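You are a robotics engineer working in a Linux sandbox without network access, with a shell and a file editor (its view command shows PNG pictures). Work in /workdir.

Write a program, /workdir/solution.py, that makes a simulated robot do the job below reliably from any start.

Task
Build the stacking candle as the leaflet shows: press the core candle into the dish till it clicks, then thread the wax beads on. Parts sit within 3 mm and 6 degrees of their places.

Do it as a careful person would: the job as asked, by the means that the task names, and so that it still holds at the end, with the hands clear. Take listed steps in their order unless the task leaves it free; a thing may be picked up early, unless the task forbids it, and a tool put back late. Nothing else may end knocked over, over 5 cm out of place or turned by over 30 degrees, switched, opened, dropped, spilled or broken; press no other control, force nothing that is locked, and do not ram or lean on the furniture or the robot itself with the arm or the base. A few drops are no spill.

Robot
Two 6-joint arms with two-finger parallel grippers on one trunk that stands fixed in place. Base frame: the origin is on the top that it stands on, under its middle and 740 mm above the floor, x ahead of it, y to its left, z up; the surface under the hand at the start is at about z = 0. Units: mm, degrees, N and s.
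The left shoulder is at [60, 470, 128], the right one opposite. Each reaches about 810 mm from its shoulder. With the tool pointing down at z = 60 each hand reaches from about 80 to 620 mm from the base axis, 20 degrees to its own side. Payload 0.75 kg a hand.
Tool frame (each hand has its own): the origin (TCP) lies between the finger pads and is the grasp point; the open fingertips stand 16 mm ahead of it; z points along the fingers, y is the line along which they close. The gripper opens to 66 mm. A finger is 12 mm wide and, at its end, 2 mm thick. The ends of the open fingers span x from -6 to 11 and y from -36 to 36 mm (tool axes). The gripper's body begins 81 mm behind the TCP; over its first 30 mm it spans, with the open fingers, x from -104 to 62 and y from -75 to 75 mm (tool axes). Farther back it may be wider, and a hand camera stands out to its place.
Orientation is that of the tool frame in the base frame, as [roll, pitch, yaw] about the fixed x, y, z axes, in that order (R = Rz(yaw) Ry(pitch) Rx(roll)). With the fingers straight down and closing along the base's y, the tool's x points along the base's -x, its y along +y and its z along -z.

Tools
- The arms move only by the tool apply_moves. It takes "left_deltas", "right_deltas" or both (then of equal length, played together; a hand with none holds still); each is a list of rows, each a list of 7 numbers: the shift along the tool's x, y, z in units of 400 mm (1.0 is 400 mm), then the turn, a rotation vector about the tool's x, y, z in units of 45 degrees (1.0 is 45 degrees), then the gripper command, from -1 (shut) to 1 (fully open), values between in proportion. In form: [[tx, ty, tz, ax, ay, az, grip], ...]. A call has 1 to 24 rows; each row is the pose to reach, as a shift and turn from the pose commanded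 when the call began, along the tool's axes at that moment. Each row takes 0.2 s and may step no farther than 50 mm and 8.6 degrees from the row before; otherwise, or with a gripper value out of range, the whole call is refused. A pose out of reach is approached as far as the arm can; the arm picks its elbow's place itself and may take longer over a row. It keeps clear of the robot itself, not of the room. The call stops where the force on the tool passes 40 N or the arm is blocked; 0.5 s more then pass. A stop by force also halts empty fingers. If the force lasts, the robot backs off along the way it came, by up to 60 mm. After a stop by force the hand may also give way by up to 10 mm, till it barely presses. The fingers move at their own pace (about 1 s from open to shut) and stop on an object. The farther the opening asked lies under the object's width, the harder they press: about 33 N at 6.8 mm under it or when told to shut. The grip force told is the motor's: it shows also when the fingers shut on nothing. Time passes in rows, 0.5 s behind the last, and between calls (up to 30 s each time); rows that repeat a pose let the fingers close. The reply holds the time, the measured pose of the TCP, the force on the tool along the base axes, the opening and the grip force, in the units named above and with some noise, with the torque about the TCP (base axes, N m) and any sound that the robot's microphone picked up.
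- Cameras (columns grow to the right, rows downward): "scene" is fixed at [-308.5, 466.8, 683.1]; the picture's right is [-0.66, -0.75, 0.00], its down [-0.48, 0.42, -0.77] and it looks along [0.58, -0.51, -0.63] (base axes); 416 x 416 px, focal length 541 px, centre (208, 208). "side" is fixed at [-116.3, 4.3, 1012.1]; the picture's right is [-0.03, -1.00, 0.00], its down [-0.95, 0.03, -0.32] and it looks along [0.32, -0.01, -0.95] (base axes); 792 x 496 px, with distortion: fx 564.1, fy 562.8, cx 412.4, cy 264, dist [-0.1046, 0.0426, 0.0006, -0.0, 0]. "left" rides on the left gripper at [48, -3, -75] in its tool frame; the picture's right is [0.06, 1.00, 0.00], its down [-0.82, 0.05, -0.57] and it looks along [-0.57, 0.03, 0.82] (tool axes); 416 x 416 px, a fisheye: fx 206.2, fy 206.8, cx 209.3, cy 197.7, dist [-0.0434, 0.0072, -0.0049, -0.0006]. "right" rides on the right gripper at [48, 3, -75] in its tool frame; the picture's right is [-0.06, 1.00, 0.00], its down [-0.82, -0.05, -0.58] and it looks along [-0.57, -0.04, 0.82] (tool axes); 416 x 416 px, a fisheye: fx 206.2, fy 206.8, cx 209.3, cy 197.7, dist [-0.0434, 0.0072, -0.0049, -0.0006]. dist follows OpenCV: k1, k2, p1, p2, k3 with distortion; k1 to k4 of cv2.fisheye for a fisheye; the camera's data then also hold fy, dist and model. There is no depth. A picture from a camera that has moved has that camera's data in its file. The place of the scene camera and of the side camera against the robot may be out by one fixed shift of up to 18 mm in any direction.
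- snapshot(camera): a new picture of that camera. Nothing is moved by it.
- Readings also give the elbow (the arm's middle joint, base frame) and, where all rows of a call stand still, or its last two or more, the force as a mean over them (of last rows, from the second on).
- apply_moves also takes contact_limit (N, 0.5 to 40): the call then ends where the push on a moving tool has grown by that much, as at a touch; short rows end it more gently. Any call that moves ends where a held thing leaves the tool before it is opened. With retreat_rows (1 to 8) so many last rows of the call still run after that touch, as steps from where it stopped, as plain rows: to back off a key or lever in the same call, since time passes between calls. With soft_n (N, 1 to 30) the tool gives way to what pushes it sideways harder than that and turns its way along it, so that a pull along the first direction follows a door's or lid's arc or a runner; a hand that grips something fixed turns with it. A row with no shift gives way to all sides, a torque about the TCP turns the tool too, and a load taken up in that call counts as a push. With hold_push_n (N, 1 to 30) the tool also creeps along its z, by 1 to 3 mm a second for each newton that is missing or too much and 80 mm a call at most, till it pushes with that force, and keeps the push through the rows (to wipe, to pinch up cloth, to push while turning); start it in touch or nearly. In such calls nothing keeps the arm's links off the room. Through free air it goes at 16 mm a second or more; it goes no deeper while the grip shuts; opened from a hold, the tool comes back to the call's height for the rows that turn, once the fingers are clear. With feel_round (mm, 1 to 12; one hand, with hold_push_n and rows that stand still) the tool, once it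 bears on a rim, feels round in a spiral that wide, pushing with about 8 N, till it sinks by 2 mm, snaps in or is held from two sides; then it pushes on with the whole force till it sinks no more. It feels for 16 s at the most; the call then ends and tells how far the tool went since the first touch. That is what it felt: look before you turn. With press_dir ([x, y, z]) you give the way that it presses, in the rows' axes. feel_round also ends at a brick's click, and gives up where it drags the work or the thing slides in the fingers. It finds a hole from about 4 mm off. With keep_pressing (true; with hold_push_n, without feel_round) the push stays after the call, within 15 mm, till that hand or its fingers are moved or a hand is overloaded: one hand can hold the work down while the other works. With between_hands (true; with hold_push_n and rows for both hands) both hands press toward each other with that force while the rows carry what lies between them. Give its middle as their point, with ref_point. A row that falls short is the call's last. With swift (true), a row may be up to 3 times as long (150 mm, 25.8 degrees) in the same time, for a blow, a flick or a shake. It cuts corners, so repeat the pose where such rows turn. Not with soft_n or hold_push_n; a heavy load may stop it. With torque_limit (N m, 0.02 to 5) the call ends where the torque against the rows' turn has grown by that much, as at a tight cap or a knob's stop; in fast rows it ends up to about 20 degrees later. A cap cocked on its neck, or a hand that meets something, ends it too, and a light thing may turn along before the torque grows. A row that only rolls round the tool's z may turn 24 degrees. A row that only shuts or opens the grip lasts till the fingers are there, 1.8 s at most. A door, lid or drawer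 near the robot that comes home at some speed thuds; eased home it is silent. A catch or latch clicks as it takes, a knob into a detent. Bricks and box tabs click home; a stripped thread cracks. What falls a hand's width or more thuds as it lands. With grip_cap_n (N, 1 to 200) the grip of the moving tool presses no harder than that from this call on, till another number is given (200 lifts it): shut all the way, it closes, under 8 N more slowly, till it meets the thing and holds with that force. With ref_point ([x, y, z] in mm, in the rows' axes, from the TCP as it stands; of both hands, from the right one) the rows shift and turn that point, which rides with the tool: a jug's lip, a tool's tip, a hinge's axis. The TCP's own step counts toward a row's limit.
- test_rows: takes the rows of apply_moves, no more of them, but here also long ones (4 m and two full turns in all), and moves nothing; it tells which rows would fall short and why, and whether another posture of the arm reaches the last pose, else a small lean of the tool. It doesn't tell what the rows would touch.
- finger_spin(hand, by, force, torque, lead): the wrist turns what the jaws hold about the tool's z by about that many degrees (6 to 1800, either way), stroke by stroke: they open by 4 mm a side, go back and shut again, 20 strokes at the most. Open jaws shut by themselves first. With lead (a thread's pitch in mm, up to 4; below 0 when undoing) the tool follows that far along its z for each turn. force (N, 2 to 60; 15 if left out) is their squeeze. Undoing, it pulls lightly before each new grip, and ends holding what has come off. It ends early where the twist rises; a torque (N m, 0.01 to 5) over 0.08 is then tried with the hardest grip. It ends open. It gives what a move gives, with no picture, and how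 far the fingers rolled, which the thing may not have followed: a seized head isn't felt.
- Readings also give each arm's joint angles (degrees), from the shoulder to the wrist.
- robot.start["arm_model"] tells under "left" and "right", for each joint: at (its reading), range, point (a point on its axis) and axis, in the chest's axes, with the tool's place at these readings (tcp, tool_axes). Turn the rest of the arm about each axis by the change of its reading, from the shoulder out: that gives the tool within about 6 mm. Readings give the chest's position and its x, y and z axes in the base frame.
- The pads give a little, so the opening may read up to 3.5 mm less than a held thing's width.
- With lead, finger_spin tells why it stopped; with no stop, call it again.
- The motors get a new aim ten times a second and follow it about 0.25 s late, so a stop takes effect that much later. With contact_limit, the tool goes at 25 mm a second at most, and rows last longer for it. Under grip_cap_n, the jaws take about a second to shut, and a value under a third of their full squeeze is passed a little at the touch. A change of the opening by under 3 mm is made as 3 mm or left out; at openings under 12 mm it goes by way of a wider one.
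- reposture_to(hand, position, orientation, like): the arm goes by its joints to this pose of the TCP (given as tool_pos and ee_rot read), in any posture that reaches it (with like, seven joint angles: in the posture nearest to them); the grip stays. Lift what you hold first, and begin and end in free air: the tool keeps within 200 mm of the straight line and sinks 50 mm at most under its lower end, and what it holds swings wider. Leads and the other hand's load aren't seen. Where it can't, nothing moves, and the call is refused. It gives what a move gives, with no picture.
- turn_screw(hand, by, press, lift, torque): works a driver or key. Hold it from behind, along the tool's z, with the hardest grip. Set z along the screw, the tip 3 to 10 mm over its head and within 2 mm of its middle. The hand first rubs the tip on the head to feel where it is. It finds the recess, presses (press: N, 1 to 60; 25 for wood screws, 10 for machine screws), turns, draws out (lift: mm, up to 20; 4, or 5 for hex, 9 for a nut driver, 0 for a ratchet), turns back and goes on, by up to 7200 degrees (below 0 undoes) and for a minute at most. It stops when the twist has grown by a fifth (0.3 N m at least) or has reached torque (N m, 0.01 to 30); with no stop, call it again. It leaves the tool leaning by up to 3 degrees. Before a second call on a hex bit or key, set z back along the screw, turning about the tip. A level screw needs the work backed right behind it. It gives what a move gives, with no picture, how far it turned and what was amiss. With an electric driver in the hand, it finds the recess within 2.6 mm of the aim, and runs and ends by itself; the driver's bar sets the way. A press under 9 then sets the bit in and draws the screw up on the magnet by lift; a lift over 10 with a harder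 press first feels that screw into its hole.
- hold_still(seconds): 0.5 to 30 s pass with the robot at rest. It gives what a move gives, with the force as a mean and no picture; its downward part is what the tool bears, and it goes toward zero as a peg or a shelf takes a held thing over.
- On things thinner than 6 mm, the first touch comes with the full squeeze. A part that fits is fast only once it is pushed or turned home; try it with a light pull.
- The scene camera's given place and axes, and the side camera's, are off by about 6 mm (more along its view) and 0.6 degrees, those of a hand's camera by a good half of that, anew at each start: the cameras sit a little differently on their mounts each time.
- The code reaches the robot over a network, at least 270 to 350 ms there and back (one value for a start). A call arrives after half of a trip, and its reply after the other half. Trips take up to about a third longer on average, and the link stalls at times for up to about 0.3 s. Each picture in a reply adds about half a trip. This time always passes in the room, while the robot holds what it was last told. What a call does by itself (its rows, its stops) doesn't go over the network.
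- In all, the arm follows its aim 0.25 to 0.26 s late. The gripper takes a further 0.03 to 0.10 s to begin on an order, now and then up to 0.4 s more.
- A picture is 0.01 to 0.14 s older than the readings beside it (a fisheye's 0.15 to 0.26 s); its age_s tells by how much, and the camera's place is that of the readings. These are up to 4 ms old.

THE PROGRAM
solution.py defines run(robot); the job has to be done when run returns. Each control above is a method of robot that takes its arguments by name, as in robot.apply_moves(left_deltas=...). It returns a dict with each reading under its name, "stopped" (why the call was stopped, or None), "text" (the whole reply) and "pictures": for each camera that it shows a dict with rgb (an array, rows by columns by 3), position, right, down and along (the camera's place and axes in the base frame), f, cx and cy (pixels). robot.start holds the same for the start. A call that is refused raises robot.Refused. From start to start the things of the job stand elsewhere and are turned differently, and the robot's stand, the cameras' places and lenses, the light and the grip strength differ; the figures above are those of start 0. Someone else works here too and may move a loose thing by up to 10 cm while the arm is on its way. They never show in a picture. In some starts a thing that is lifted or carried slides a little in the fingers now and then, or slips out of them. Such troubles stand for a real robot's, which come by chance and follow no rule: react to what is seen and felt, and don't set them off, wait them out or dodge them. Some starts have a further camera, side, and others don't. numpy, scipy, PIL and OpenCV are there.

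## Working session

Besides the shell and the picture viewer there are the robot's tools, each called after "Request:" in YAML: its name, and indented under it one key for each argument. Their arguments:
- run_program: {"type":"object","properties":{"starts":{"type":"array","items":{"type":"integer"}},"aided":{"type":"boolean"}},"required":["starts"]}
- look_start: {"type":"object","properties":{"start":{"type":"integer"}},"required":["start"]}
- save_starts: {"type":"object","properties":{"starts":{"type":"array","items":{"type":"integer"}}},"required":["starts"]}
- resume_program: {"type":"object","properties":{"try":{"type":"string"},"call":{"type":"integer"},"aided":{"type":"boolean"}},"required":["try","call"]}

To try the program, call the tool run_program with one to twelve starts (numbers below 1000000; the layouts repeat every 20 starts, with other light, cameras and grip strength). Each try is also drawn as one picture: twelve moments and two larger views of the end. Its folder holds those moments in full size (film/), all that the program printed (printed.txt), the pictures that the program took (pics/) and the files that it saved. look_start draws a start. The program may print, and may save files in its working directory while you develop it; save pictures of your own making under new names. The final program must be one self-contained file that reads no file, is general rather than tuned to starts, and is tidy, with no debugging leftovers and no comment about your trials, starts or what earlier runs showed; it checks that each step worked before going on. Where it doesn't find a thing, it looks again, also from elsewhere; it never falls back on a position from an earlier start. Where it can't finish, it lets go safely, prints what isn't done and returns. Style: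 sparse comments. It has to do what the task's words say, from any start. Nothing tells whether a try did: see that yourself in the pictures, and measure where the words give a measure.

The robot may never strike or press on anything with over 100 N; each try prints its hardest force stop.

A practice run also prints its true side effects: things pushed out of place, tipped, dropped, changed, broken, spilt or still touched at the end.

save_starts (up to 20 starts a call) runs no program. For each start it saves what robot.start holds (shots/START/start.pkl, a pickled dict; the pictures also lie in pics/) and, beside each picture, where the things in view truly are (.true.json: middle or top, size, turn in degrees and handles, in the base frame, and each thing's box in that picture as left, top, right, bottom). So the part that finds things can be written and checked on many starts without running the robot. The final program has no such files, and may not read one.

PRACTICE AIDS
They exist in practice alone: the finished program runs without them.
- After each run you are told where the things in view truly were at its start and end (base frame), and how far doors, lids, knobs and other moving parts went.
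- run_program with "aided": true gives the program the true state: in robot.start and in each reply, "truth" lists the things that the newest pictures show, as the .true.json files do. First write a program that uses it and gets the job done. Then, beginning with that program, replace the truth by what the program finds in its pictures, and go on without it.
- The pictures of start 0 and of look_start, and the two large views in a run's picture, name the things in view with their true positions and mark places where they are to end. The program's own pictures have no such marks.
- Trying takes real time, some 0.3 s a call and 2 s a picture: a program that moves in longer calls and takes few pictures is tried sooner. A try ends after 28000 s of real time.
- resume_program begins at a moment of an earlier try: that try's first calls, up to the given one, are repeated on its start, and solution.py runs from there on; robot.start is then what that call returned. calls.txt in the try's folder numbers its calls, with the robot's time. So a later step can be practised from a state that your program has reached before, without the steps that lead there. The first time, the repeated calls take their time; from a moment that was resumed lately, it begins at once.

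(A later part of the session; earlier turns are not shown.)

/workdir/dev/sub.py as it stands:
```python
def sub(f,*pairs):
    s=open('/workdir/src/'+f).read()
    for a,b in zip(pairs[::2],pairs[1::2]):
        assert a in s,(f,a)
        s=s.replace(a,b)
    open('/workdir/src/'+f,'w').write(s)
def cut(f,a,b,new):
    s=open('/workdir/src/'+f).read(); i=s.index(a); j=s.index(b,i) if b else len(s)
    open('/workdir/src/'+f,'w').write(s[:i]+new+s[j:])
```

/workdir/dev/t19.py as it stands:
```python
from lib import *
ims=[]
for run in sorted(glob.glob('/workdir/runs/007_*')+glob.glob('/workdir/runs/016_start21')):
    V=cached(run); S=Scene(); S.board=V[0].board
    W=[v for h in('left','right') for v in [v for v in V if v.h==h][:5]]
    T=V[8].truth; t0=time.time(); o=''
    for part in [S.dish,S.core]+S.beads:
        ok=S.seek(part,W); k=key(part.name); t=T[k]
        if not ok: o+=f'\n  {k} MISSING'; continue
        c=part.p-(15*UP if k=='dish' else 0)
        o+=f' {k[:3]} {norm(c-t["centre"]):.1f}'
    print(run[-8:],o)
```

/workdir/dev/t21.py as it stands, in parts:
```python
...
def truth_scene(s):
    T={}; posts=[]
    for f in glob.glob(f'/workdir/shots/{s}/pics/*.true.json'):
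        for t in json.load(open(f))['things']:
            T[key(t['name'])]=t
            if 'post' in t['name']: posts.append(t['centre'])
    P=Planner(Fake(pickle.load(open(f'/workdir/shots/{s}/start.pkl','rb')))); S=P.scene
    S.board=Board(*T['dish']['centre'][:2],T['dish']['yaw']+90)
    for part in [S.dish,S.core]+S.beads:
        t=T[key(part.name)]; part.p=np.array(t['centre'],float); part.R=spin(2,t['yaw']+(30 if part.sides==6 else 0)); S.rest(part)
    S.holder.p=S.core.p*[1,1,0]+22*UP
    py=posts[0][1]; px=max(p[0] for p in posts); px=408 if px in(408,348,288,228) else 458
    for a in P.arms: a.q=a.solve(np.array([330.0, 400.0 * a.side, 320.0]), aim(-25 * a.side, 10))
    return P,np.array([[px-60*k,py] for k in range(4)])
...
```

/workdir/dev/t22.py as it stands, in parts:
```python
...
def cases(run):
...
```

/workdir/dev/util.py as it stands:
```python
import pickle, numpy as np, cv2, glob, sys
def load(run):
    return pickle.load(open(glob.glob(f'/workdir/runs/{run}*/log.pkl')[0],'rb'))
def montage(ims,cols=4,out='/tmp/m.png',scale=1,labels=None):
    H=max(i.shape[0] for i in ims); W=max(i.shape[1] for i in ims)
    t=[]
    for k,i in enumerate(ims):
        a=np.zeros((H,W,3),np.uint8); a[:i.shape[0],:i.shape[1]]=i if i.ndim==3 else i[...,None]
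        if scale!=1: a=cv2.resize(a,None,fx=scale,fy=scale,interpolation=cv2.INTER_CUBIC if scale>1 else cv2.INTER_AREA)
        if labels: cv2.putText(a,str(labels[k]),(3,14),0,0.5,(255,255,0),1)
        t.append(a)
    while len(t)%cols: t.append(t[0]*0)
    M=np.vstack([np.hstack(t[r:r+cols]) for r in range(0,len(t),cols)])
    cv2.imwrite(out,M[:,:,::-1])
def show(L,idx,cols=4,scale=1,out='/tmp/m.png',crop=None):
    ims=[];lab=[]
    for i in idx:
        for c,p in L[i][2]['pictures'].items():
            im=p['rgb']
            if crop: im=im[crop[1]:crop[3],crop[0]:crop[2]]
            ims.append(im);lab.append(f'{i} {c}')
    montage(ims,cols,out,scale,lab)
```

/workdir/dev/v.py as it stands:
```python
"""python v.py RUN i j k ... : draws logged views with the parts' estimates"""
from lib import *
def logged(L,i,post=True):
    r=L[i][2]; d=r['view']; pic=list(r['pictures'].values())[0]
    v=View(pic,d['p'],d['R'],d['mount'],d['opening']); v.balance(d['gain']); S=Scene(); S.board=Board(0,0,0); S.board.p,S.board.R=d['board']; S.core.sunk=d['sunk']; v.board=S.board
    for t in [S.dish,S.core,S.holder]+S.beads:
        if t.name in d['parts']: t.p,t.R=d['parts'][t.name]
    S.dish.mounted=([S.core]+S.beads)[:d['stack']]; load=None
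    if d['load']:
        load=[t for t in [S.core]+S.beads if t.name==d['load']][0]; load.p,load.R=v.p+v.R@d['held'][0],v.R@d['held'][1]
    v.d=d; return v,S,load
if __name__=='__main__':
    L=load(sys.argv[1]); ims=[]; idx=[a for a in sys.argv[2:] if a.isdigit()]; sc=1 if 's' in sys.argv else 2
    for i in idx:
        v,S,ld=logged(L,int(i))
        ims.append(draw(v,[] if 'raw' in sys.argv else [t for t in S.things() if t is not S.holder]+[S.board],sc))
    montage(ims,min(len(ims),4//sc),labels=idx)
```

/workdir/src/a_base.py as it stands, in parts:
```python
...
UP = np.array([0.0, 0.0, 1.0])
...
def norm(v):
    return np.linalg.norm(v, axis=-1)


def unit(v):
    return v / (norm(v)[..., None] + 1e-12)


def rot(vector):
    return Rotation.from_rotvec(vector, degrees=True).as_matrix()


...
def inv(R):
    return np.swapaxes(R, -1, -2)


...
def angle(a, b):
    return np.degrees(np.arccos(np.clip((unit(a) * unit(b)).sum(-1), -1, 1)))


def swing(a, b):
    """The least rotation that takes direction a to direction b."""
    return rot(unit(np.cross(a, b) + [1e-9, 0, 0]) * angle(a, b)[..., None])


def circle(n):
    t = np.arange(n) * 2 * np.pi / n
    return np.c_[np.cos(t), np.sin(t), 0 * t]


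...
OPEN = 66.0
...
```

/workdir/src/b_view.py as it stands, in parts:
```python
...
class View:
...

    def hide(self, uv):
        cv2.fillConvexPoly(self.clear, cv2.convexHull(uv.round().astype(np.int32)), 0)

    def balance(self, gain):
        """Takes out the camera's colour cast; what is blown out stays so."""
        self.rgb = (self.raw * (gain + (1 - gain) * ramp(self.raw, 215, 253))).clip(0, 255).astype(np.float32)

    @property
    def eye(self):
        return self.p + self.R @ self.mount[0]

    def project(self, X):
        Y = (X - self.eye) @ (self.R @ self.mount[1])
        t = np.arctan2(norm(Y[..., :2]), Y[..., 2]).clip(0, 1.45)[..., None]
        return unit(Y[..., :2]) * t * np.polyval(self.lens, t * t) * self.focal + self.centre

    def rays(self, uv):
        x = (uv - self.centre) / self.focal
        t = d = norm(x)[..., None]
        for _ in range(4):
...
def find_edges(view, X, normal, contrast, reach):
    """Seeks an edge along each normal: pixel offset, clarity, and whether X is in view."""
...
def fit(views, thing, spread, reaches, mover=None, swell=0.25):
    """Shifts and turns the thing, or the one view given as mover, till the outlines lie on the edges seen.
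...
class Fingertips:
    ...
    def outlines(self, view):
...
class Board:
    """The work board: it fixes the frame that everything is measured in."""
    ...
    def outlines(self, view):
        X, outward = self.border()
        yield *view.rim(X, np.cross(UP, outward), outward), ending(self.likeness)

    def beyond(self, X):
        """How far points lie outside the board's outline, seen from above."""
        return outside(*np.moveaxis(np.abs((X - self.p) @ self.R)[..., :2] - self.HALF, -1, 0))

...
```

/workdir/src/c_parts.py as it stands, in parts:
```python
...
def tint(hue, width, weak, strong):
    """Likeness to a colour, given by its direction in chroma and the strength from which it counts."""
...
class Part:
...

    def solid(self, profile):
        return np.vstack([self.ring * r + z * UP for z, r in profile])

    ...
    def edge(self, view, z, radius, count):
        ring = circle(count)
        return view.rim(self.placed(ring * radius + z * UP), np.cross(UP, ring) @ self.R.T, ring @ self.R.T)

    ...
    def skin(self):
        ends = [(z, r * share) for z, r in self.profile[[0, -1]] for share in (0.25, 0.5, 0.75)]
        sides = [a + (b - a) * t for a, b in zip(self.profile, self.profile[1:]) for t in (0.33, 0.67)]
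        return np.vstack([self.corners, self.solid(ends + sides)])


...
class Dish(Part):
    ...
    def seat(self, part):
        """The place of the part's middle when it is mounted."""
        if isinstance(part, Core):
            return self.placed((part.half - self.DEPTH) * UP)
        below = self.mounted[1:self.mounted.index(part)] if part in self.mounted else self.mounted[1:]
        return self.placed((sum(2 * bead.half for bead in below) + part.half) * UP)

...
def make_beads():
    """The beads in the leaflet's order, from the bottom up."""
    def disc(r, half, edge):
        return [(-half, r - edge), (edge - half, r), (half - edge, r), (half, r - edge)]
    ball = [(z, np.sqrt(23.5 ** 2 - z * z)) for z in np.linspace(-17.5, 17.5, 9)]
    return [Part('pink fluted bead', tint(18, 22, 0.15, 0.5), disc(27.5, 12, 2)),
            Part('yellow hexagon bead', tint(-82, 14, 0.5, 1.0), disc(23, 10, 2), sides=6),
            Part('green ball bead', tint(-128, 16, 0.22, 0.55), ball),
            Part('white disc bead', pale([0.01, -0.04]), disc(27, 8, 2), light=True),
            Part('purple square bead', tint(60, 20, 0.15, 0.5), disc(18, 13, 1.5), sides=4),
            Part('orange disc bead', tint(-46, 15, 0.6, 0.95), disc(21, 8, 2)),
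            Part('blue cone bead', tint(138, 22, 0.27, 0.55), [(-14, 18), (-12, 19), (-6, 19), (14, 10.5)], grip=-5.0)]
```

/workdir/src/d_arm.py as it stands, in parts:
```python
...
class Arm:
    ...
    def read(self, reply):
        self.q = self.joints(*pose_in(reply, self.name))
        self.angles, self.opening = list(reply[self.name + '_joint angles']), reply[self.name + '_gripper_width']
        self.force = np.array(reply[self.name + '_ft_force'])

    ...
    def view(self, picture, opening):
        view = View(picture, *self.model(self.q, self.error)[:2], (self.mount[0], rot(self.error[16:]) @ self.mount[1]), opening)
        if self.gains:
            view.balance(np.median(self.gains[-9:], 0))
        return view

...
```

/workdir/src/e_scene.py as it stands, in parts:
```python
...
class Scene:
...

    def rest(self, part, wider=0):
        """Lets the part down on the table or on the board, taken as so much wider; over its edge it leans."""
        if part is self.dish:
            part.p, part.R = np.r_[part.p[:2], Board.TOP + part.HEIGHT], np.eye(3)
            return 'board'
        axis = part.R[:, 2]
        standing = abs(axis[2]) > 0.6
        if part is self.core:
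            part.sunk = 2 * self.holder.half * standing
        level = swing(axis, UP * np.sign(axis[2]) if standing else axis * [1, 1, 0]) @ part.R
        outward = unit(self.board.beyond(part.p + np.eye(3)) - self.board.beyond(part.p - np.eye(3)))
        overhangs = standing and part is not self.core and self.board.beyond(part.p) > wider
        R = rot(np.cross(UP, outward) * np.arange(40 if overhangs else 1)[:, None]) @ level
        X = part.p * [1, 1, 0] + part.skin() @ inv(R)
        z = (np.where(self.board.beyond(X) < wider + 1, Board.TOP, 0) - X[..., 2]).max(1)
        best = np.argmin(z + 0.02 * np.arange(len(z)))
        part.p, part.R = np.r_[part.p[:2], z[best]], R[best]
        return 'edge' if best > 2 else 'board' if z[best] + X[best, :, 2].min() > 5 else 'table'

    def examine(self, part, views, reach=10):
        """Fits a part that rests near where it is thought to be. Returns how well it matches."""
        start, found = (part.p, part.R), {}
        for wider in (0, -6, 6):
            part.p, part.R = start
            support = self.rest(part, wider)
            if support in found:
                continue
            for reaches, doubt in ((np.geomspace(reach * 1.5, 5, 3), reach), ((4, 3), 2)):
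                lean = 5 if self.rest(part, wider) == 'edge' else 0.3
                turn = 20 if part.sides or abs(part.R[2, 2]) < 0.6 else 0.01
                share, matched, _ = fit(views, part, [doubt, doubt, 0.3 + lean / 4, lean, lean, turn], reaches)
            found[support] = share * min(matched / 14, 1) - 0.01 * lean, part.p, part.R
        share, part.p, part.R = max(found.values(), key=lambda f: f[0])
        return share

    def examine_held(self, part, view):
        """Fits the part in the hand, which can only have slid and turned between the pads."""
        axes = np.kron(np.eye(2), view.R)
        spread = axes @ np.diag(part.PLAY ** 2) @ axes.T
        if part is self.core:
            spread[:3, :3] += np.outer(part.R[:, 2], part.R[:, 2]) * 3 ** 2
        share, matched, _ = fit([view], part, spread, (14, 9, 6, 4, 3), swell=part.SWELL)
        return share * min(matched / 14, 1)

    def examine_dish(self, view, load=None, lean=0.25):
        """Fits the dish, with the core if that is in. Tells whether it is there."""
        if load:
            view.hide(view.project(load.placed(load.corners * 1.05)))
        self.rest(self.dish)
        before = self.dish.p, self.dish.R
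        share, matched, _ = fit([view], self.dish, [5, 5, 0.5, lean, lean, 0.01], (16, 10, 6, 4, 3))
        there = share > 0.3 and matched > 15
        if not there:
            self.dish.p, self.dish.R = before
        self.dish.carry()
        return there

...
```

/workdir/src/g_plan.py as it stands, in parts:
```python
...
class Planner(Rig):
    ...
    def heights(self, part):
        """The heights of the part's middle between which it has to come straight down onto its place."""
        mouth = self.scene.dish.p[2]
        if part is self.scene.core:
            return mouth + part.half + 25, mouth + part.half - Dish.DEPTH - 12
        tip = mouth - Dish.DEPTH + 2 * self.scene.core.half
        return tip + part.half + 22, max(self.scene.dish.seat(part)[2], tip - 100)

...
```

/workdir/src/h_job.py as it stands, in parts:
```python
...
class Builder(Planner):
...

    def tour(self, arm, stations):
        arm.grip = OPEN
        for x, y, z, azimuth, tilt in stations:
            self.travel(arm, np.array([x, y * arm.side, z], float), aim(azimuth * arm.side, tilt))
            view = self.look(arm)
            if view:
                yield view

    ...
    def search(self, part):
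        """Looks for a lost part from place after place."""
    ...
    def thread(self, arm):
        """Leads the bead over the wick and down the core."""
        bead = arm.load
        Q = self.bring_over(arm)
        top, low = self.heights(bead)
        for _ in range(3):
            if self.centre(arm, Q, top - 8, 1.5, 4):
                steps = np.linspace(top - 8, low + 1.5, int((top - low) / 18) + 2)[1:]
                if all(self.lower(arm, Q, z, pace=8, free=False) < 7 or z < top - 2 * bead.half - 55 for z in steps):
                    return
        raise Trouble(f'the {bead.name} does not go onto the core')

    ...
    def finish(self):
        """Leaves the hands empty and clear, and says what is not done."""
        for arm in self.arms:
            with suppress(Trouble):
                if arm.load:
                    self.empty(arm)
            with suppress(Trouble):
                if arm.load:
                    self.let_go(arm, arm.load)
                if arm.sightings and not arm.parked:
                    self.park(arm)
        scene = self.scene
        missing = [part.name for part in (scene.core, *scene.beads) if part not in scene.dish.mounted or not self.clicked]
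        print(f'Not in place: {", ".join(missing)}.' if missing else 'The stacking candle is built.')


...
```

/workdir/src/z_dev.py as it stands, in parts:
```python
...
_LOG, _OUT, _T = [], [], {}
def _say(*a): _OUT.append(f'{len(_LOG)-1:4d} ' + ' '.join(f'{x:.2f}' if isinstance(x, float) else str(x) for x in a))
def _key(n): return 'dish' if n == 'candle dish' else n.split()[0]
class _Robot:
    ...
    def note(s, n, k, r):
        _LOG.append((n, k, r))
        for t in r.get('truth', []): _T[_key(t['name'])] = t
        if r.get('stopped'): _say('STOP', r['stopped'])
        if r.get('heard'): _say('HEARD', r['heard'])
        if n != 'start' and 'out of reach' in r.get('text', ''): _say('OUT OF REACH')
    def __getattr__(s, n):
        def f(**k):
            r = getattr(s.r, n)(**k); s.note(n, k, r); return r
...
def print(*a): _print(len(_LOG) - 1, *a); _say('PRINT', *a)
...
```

```bash
cd /workdir/dev; cat > vb.py <<'E'
"""zoomed overlays after refit: vb.py name RUN:i ..."""
from v import *
ims=[];lab=[]
for a in sys.argv[2:]:
    run,i=a.split(':'); L=load(run); v,S,ld=logged(L,int(i))
    part=[t for t in [S.core,S.dish]+S.beads if t.name.startswith(sys.argv[1])][0]
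    sh=S.examine_held(part,v) if ld is part else S.examine(part,[v],6)
    im=cv2.resize((255*(v.rgb/255)**.7).clip(0,255).astype('u1'),None,fx=3,fy=3,interpolation=cv2.INTER_CUBIC)
    for X,n,c in part.outlines(v):
        off,cl,vis=find_edges(v,X,n,c,3)
        for u,nn,o,k in zip(v.project(X),n,off,cl):
            cv2.circle(im,tuple(((u+.5)*3-.5).round().astype(int).tolist()),1,(255,0,255),-1)
            if k>.3: cv2.circle(im,tuple(((u+nn*o+.5)*3-.5).round().astype(int).tolist()),1,(0,255,255),-1)
    c=(v.project(part.p)*3).astype(int).clip(190,None)
    ims.append(im[c[1]-190:c[1]+190,c[0]-190:c[0]+190]); lab.append(f'{a[4:]} {sh:.2f} {angle(part.R[:,2],UP):.0f}')
montage(ims,4,labels=lab)
E
grep -h 'held green' ../runs/017_start{0,21,63}/trace.txt | cut -c1-30 | tr '\n' ' '; python vb.py green 017_start0:153 017_start63:215 017_start45:162 017_start45:183 015:150 017_start45:187 017_start45:169 017_start45:156
```

```text
 160   held green  0.66 [ 6.    163   held green  0.74 [ 5.9   167   held green  0.71 [ 5.9   152   held green  0.69 [ 2.1   155   held green  0.72 [ 1.9   158   held green  0.74 [ 1.9   225   held green  0.72 [0.8 0  228   held green  0.74 [0.9 0  232   held green  0.74 [0.9 0  235   held green  0.72 [0.9 0 
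```

View /tmp/m.png

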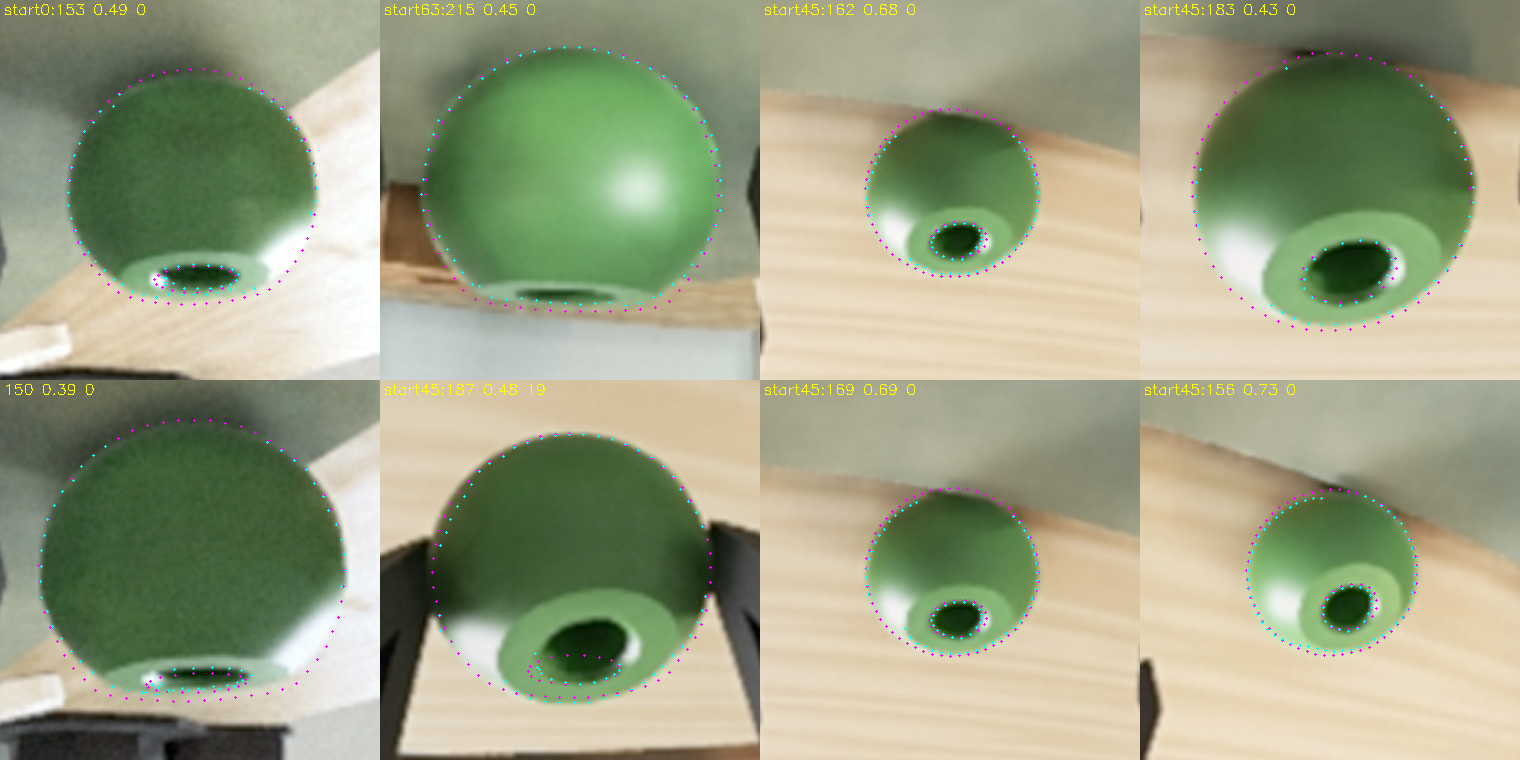

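```bash
cd /workdir/dev; python - <<'E'
from sub import *
sub('c_parts.py',"tint(-128, 16, 0.22, 0.55)","tint(-128, 17, 0.08, 0.5)","np.linspace(-17.5, 17.5, 9)]","np.linspace(-17.5, 17.5, 9)]")
sub('e_scene.py',"for wider in (0, -6, 6):","for wider in (0, -9, 7):")
cut('e_scene.py',"    def examine_held","    def examine_dish",'''    def examine_held(self, part, view):
        """Fits the part in the hand, which can only have slid and turned between the pads."""
        axes, start, found = np.kron(np.eye(2), view.R), (part.p, part.R), []
        spread = axes @ np.diag(part.PLAY ** 2) @ axes.T
        if part is self.core:
            spread[:3, :3] += np.outer(part.R[:, 2], part.R[:, 2]) * 3 ** 2
        for wider, reaches, handicap in ((1, (14, 9, 6, 4, 3), 0), (4, (26, 20, 14, 9, 6, 4, 3), 0.07)):
            part.p, part.R = start
            share, matched, _ = fit([view], part, spread * wider ** 2, reaches, swell=part.SWELL)
            found.append((share * min(matched / 14, 1) - handicap, part.p, part.R))
        share, part.p, part.R = max(found, key=lambda f: f[0])
        return share

''')
sub('g_plan.py',"max(self.scene.dish.seat(part)[2], tip - 100)","max(self.scene.dish.seat(part)[2] + 4, tip - 100)")
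sub('h_job.py',"np.linspace(top - 8, low + 1.5,","np.linspace(top - 8, low,")
E
python t22.py 017_start0 017_start63 017_start21 017_start45 015 | grep green; python t19.py; python vb.py green 017_start45:187 017_start63:215 015:150 017_start45:183
```

```text
017_start63 215 green ball bead [-0.38 -0.04 -0.49] 0.47 0 0 beyond -124
017_start45 156 green ball bead [0.9  3.71 3.01] 0.65 0 0 beyond 21
017_start45 162 green ball bead [0.55 1.17 4.41] 0.42 31 0 beyond 21
017_start45 169 green ball bead [0.38 1.34 4.13] 0.47 30 0 beyond 21
017_start45 173 green ball bead [-1.85  1.33 -0.47] 0.38 0 0 beyond 21
017_start45 183 green ball bead [-1.84  1.54 -0.71] 0.45 0 0 beyond 21
015 146 green ball bead [ 1.98 -2.55 -0.78] 0.77 0 0 beyond -17
015 150 green ball bead [ 1.44 -1.38 -0.98] 0.41 0 0 beyond -17
green   0 96 mean [-0.29 -0.79 -0.22  2.68  0.62] sd [1.38 0.95 1.35 7.61 0.13] minshare 0.30 max 4.9
green   1 60 mean [ 1.38  0.31 -1.12 -0.8   0.71] sd [1.3  0.86 0.86 1.81 0.04] minshare 0.63 max 5.4
7_start0  dis 0.5 cor 1.1 pin 2.4 yel 1.2 gre 0.5 whi 1.4 pur 2.3 ora 1.8 blu 2.7
_start10  dis 0.6 cor 5.5 pin 2.0 yel 3.6 gre 1.7 whi 1.7 pur 0.3 ora 3.1 blu 1.5
_start13  dis 0.4 cor 1.5 pin 0.7 yel 1.7 gre 0.8 whi 1.7 pur 0.8 ora 0.4 blu 0.7
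_start19  dis 0.5 cor 1.0 pin 0.7 yel 0.4 gre 1.2 whi 1.2 pur 0.7 ora 0.5 blu 0.8
7_start2  dis 0.8 cor 1.0 pin 1.9 yel 0.2 gre 1.2 whi 1.5 pur 0.7 ora 0.2 blu 1.0
_start24  dis 1.0 cor 1.3 pin 0.3 yel 0.9 gre 0.5 whi 0.7 pur 1.4 ora 1.0 blu 1.0
_start38  dis 0.5 cor 1.3 pin 0.9 yel 1.1 gre 1.4 whi 1.2 pur 1.5 ora 0.1 blu 1.4
7_start7  dis 0.5 cor 0.7 pin 1.8 yel 0.6 gre 1.6 whi 0.7 pur 0.9 ora 1.1 blu 0.6
_start21  dis 1.1 cor 1.6 pin 0.6 yel 2.5 gre 0.8 whi 1.8 pur 0.7 ora 0.5 blu 1.1
```

```bash
cd /workdir/dev; python - <<'E'
from t22 import *
import lib
for i,v,S,part,held,p,t in cases('017_start45'):
    if i in(162,169,156):
        R0=part.R
        for d in ([0,0,0],[2,2,0],[3,0,0]):
          for wider in(0,-9,7):
            part.p,part.R=p+d,R0; o=[]
            for reaches, doubt in ((np.geomspace(9, 5, 3), 6), ((4, 3), 2)):
                sup=S.rest(part,wider); lean=5 if sup=='edge' else .3
                sh=fit([v],part,[doubt,doubt,.3+lean/4,lean,lean,.01],reaches)[0]; o.append(f'{sup} {sh:.2f} b{S.board.beyond(part.p):.0f} t{angle(part.R[:,2],UP):.0f}')
            print(i,d,wider,o)
E
```

```text
156 [0, 0, 0] 0 ['edge 0.72 b21 t6', 'edge 0.69 b21 t7']
156 [0, 0, 0] -9 ['table 0.75 b22 t0', 'table 0.76 b22 t0']
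156 [0, 0, 0] 7 ['edge 0.56 b21 t34', 'edge 0.56 b21 t36']
156 [2, 2, 0] 0 ['edge 0.59 b21 t21', 'edge 0.73 b21 t4']
156 [2, 2, 0] -9 ['table 0.75 b22 t0', 'table 0.76 b22 t0']
156 [2, 2, 0] 7 ['edge 0.49 b20 t36', 'edge 0.48 b21 t37']
156 [3, 0, 0] 0 ['edge 0.57 b20 t27', 'edge 0.72 b20 t5']
156 [3, 0, 0] -9 ['table 0.75 b22 t0', 'table 0.76 b22 t0']
156 [3, 0, 0] 7 ['edge 0.45 b20 t41', 'edge 0.49 b21 t39']
162 [0, 0, 0] 0 ['edge 0.56 b20 t10', 'edge 0.62 b20 t4']
162 [0, 0, 0] -9 ['table 0.69 b22 t0', 'table 0.69 b22 t0']
162 [0, 0, 0] 7 ['edge 0.39 b21 t28', 'edge 0.47 b20 t32']
162 [2, 2, 0] 0 ['edge 0.46 b20 t19', 'edge 0.41 b21 t21']
162 [2, 2, 0] -9 ['table 0.69 b22 t0', 'table 0.69 b22 t0']
162 [2, 2, 0] 7 ['edge 0.43 b20 t33', 'edge 0.45 b20 t35']
162 [3, 0, 0] 0 ['edge 0.38 b21 t25', 'edge 0.56 b21 t12']
162 [3, 0, 0] -9 ['table 0.69 b22 t0', 'table 0.69 b22 t0']
162 [3, 0, 0] 7 ['edge 0.42 b19 t32', 'edge 0.43 b20 t35']
169 [0, 0, 0] 0 ['edge 0.55 b20 t9', 'edge 0.58 b20 t4']
169 [0, 0, 0] -9 ['table 0.70 b22 t0', 'table 0.71 b22 t0']
169 [0, 0, 0] 7 ['edge 0.41 b21 t30', 'edge 0.50 b21 t31']
169 [2, 2, 0] 0 ['edge 0.46 b20 t19', 'edge 0.43 b21 t22']
169 [2, 2, 0] -9 ['table 0.70 b22 t0', 'table 0.71 b22 t0']
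169 [2, 2, 0] 7 ['edge 0.45 b20 t33', 'edge 0.45 b20 t34']
169 [3, 0, 0] 0 ['edge 0.39 b21 t24', 'table 0.52 b19 t1']
169 [3, 0, 0] -9 ['table 0.70 b22 t0', 'table 0.71 b22 t0']
169 [3, 0, 0] 7 ['edge 0.44 b19 t33', 'edge 0.45 b19 t33']
```

```bash
cd /workdir/dev; python - <<'E'
from sub import *
cut('e_scene.py',"    def rest(self, part","    def examine_held",'''    def supports(self, part):
        """What the part may rest on about here: the board, the table, or both, leaning on the board's edge."""
        beyond, flat = self.board.beyond(part.p), part in self.beads and part.standing
        may = {'board': beyond < 8, 'table': beyond > (part.radius - 16 if flat else -8),
               'edge': flat and -7 < beyond < part.radius + 5}
        return [support for support in may if may[support]]

    def rest(self, part, support='board'):
        axis = part.R[:, 2]
        level = swing(axis, UP * np.sign(axis[2]) if part.standing else axis * [1, 1, 0]) @ part.R
        outward = unit(self.board.beyond(part.p + np.eye(3)) - self.board.beyond(part.p - np.eye(3)))
        leans = np.arange(6, 40) if support == 'edge' else [0]
        R = rot(np.outer(leans, np.cross(UP, outward))) @ level
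        X = part.p * [1, 1, 0] + part.skin() @ inv(R)
        on_board = self.board.beyond(X) < 1 if support == 'edge' else support == 'board'
        z = (Board.TOP * on_board - X[..., 2]).max(1)
        best = np.argmin(z + 0.02 * np.arange(len(z)))
        part.p, part.R = np.r_[part.p[:2], z[best]], R[best]

    def examine(self, part, views, reach=10):
        """Fits a part that rests near where it is thought to be. Returns how well it matches."""
        start, found = (part.p, part.R), []
        if part is self.core:
            part.sunk = 2 * self.holder.half * part.standing
        turn = 20 if part.sides or not part.standing else 0.01
        for support in self.supports(part):
            part.p, part.R = start
            lean = 5 if support == 'edge' or not part.standing else 0.3
            for reaches, doubt in ((np.geomspace(reach * 1.5, 5, 3), reach), ((4, 3), 2)):
                self.rest(part, support)
                share, matched, _ = fit(views, part, [doubt, doubt, 0.3 + lean / 4, lean, lean, turn], reaches)
            found.append((share * min(matched / 14, 1) - 0.04 * (support == 'edge'), part.p, part.R))
        share, part.p, part.R = max(found, key=lambda f: f[0])
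        return share

''')
sub('c_parts.py','''    def solid(self, profile):''','''    @property
    def standing(self):
        return abs(self.R[2, 2]) > 0.6

    def solid(self, profile):''')
s=open('t21.py').read().replace("S.rest(part)","S.rest(part,'board' if t['tilt']%180<4 and S.board.beyond(part.p)<3 else 'table' if t['tilt']%180<4 else 'edge')"); open('t21.py','w').write(s)
E
python t22.py 017_start0 017_start63 017_start21 017_start45 015 | grep -v core | grep -v ' 1 [0-9]* mean'; python t19.py
```

```text
017_start0 119 yellow hexagon bead [-2.81 -1.84 -0.57] 0.85 0 0 beyond -100
017_start63 215 green ball bead [-0.38 -0.04 -0.49] 0.48 0 0 beyond -124
017_start63 337 orange disc bead [-0.86  0.03 -0.08] 0.49 0 0 beyond -9
017_start21 262 orange disc bead [4.14 1.61 1.99] 0.12 0 32 beyond 6
017_start45 173 green ball bead [-1.85  1.33 -0.47] 0.39 0 0 beyond 21
017_start45 183 green ball bead [-2.25  1.34 -1.34] 0.48 7 0 beyond 21
015 117 yellow hexagon bead [-3.32 -1.86 -0.69] 0.85 0 0 beyond -100
015 120 yellow hexagon bead [-3.89 -1.69 -0.55] 0.86 0 0 beyond -100
015 123 yellow hexagon bead [-3.53 -1.4  -0.58] 0.88 0 0 beyond -100
015 146 green ball bead [ 1.98 -2.55 -0.78] 0.77 0 0 beyond -17
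015 150 green ball bead [ 1.44 -1.38 -0.98] 0.41 0 0 beyond -17
pink    0 54 mean [ 0.26 -1.08  0.38  0.37  0.83] sd [0.88 1.01 0.29 0.38 0.06] minshare 0.69 max 2.6
yellow  0 60 mean [-1.25 -1.2   0.07  0.11  0.86] sd [1.6  0.51 0.5  0.47 0.05] minshare 0.79 max 4.3
green   0 96 mean [ 0.04 -0.84 -0.72  0.45  0.65] sd [1.31 0.98 0.26 1.43 0.12] minshare 0.39 max 3.3
white   0 54 mean [-0.47 -0.72  0.55 -0.24  0.79] sd [0.9  0.87 0.29 0.48 0.04] minshare 0.70 max 2.4
purple  0 63 mean [-0.13 -0.92 -0.02  0.04  0.83] sd [0.61 1.09 0.07 0.02 0.12] minshare 0.51 max 4.0
orange  0 39 mean [ 0.7  -0.66 -0.1  -0.81  0.73] sd [0.81 0.62 0.39 5.06 0.16] minshare 0.12 max 4.9
blue    0 51 mean [-1.11 -0.87 -0.01  0.04  0.79] sd [0.79 1.08 0.24 0.02 0.06] minshare 0.60 max 3.5
7_start0  dis 0.5 cor 1.1 pin 2.4 yel 1.2 gre 0.5 whi 1.4 pur 2.3 ora 1.8 blu 2.7
_start10  dis 0.6 cor 5.5 pin 2.0 yel 3.6 gre 1.7 whi 1.7 pur 0.3 ora 3.1 blu 1.5
_start13  dis 0.4 cor 1.5 pin 0.7 yel 1.7 gre 0.8 whi 1.7 pur 0.8 ora 0.4 blu 0.7
_start19  dis 0.5 cor 1.0 pin 0.7 yel 0.4 gre 1.2 whi 1.2 pur 0.7 ora 0.5 blu 0.8
7_start2  dis 0.8 cor 1.0 pin 1.9 yel 0.2 gre 1.2 whi 1.5 pur 0.7 ora 0.2 blu 1.0
_start24  dis 1.0 cor 1.3 pin 0.3 yel 0.9 gre 0.5 whi 0.7 pur 1.4 ora 1.0 blu 1.0
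_start38  dis 0.5 cor 1.3 pin 0.9 yel 1.1 gre 1.4 whi 1.2 pur 1.5 ora 0.1 blu 1.4
7_start7  dis 0.5 cor 0.7 pin 1.8 yel 0.6 gre 1.6 whi 0.7 pur 0.9 ora 1.1 blu 0.6
_start21  dis 1.1 cor 1.6 pin 0.6 yel 2.5 gre 0.8 whi 1.8 pur 0.7 ora 0.8 blu 1.1
```

```bash
cd /workdir/dev; python - <<'E'
from sub import *
sub('e_scene.py',"on_board = self.board.beyond(X) < 1 if","on_board = self.board.beyond(X) < min(1, self.board.beyond(part.p) - 3) if")
sub('h_job.py',"""    def tour(self, arm, stations):
        arm.grip = OPEN
""","""    def tour(self, arm, stations):
        arm.grip = arm.grip if arm.load else OPEN
""")
sub('z_dev.py',"""        for t in r.get('truth', []): _T[_key(t['name'])] = t
""","""        for t in r.get('truth', []):
            k = _key(t['name']); o = _T.get(k); _T[k] = t
            if o and k not in ('grooved', 'stacking', 'candle', 'flower', 'lantern') and t['centre'][2] < 60 and abs(o['centre'][2] - t['centre'][2]) < 14 and norm(np.subtract(o['centre'], t['centre'])) > 4: _say('MOVED', k, o['centre'], t['centre'], t['tilt'])
""")
E
python t22.py 017_start21 | grep orange; cd ..; ./mk.sh
cat > dev/sm.py <<'E'
"""summary of runs: sm.py prefix"""
import glob,sys,re
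for d in sorted(glob.glob(f'/workdir/runs/{sys.argv[1]}*')):
    try: T=open(d+'/trace.txt').read().split('\n')
    except Exception: print(d,'no trace'); continue
    n=lambda p: sum(p in l for l in T)
    print(d.split('/')[-1],'calls',[l for l in T if l[:4].strip().isdigit()][-1][:4],'noloc',n('NOLOC'),'plans',n(' plan '),'seatF',sum(' seat ' in l and 'False' in l for l in T),'dishF',n('dish False'),'press',n('  press'),'minheld',min([float(l[19:23]) for l in T if '  held ' in l],default=0),'minseat',min([float(l.split('True')[1].split()[0]) for l in T if ' seat ' in l and 'True' in l],default=0))
    for l in T:
        if re.search('MOVED|STOP|thud|OUT OF|Error',l) or ('PRINT' in l and 'is built' not in l): print('    ',re.sub(' +',' ',l)[:130])
E
```

```text
orange  0 9 mean [ 1.73 -0.7  -0.41  0.02  0.67] sd [0.47 0.12 0.24 0.26 0.04] minshare 0.61 max 2.5
orange  1 9 mean [ 0.79 -0.02  0.42  0.28  0.63] sd [0.44 0.35 0.22 0.57 0.02] minshare 0.60 max 1.4
1506 solution.py
```

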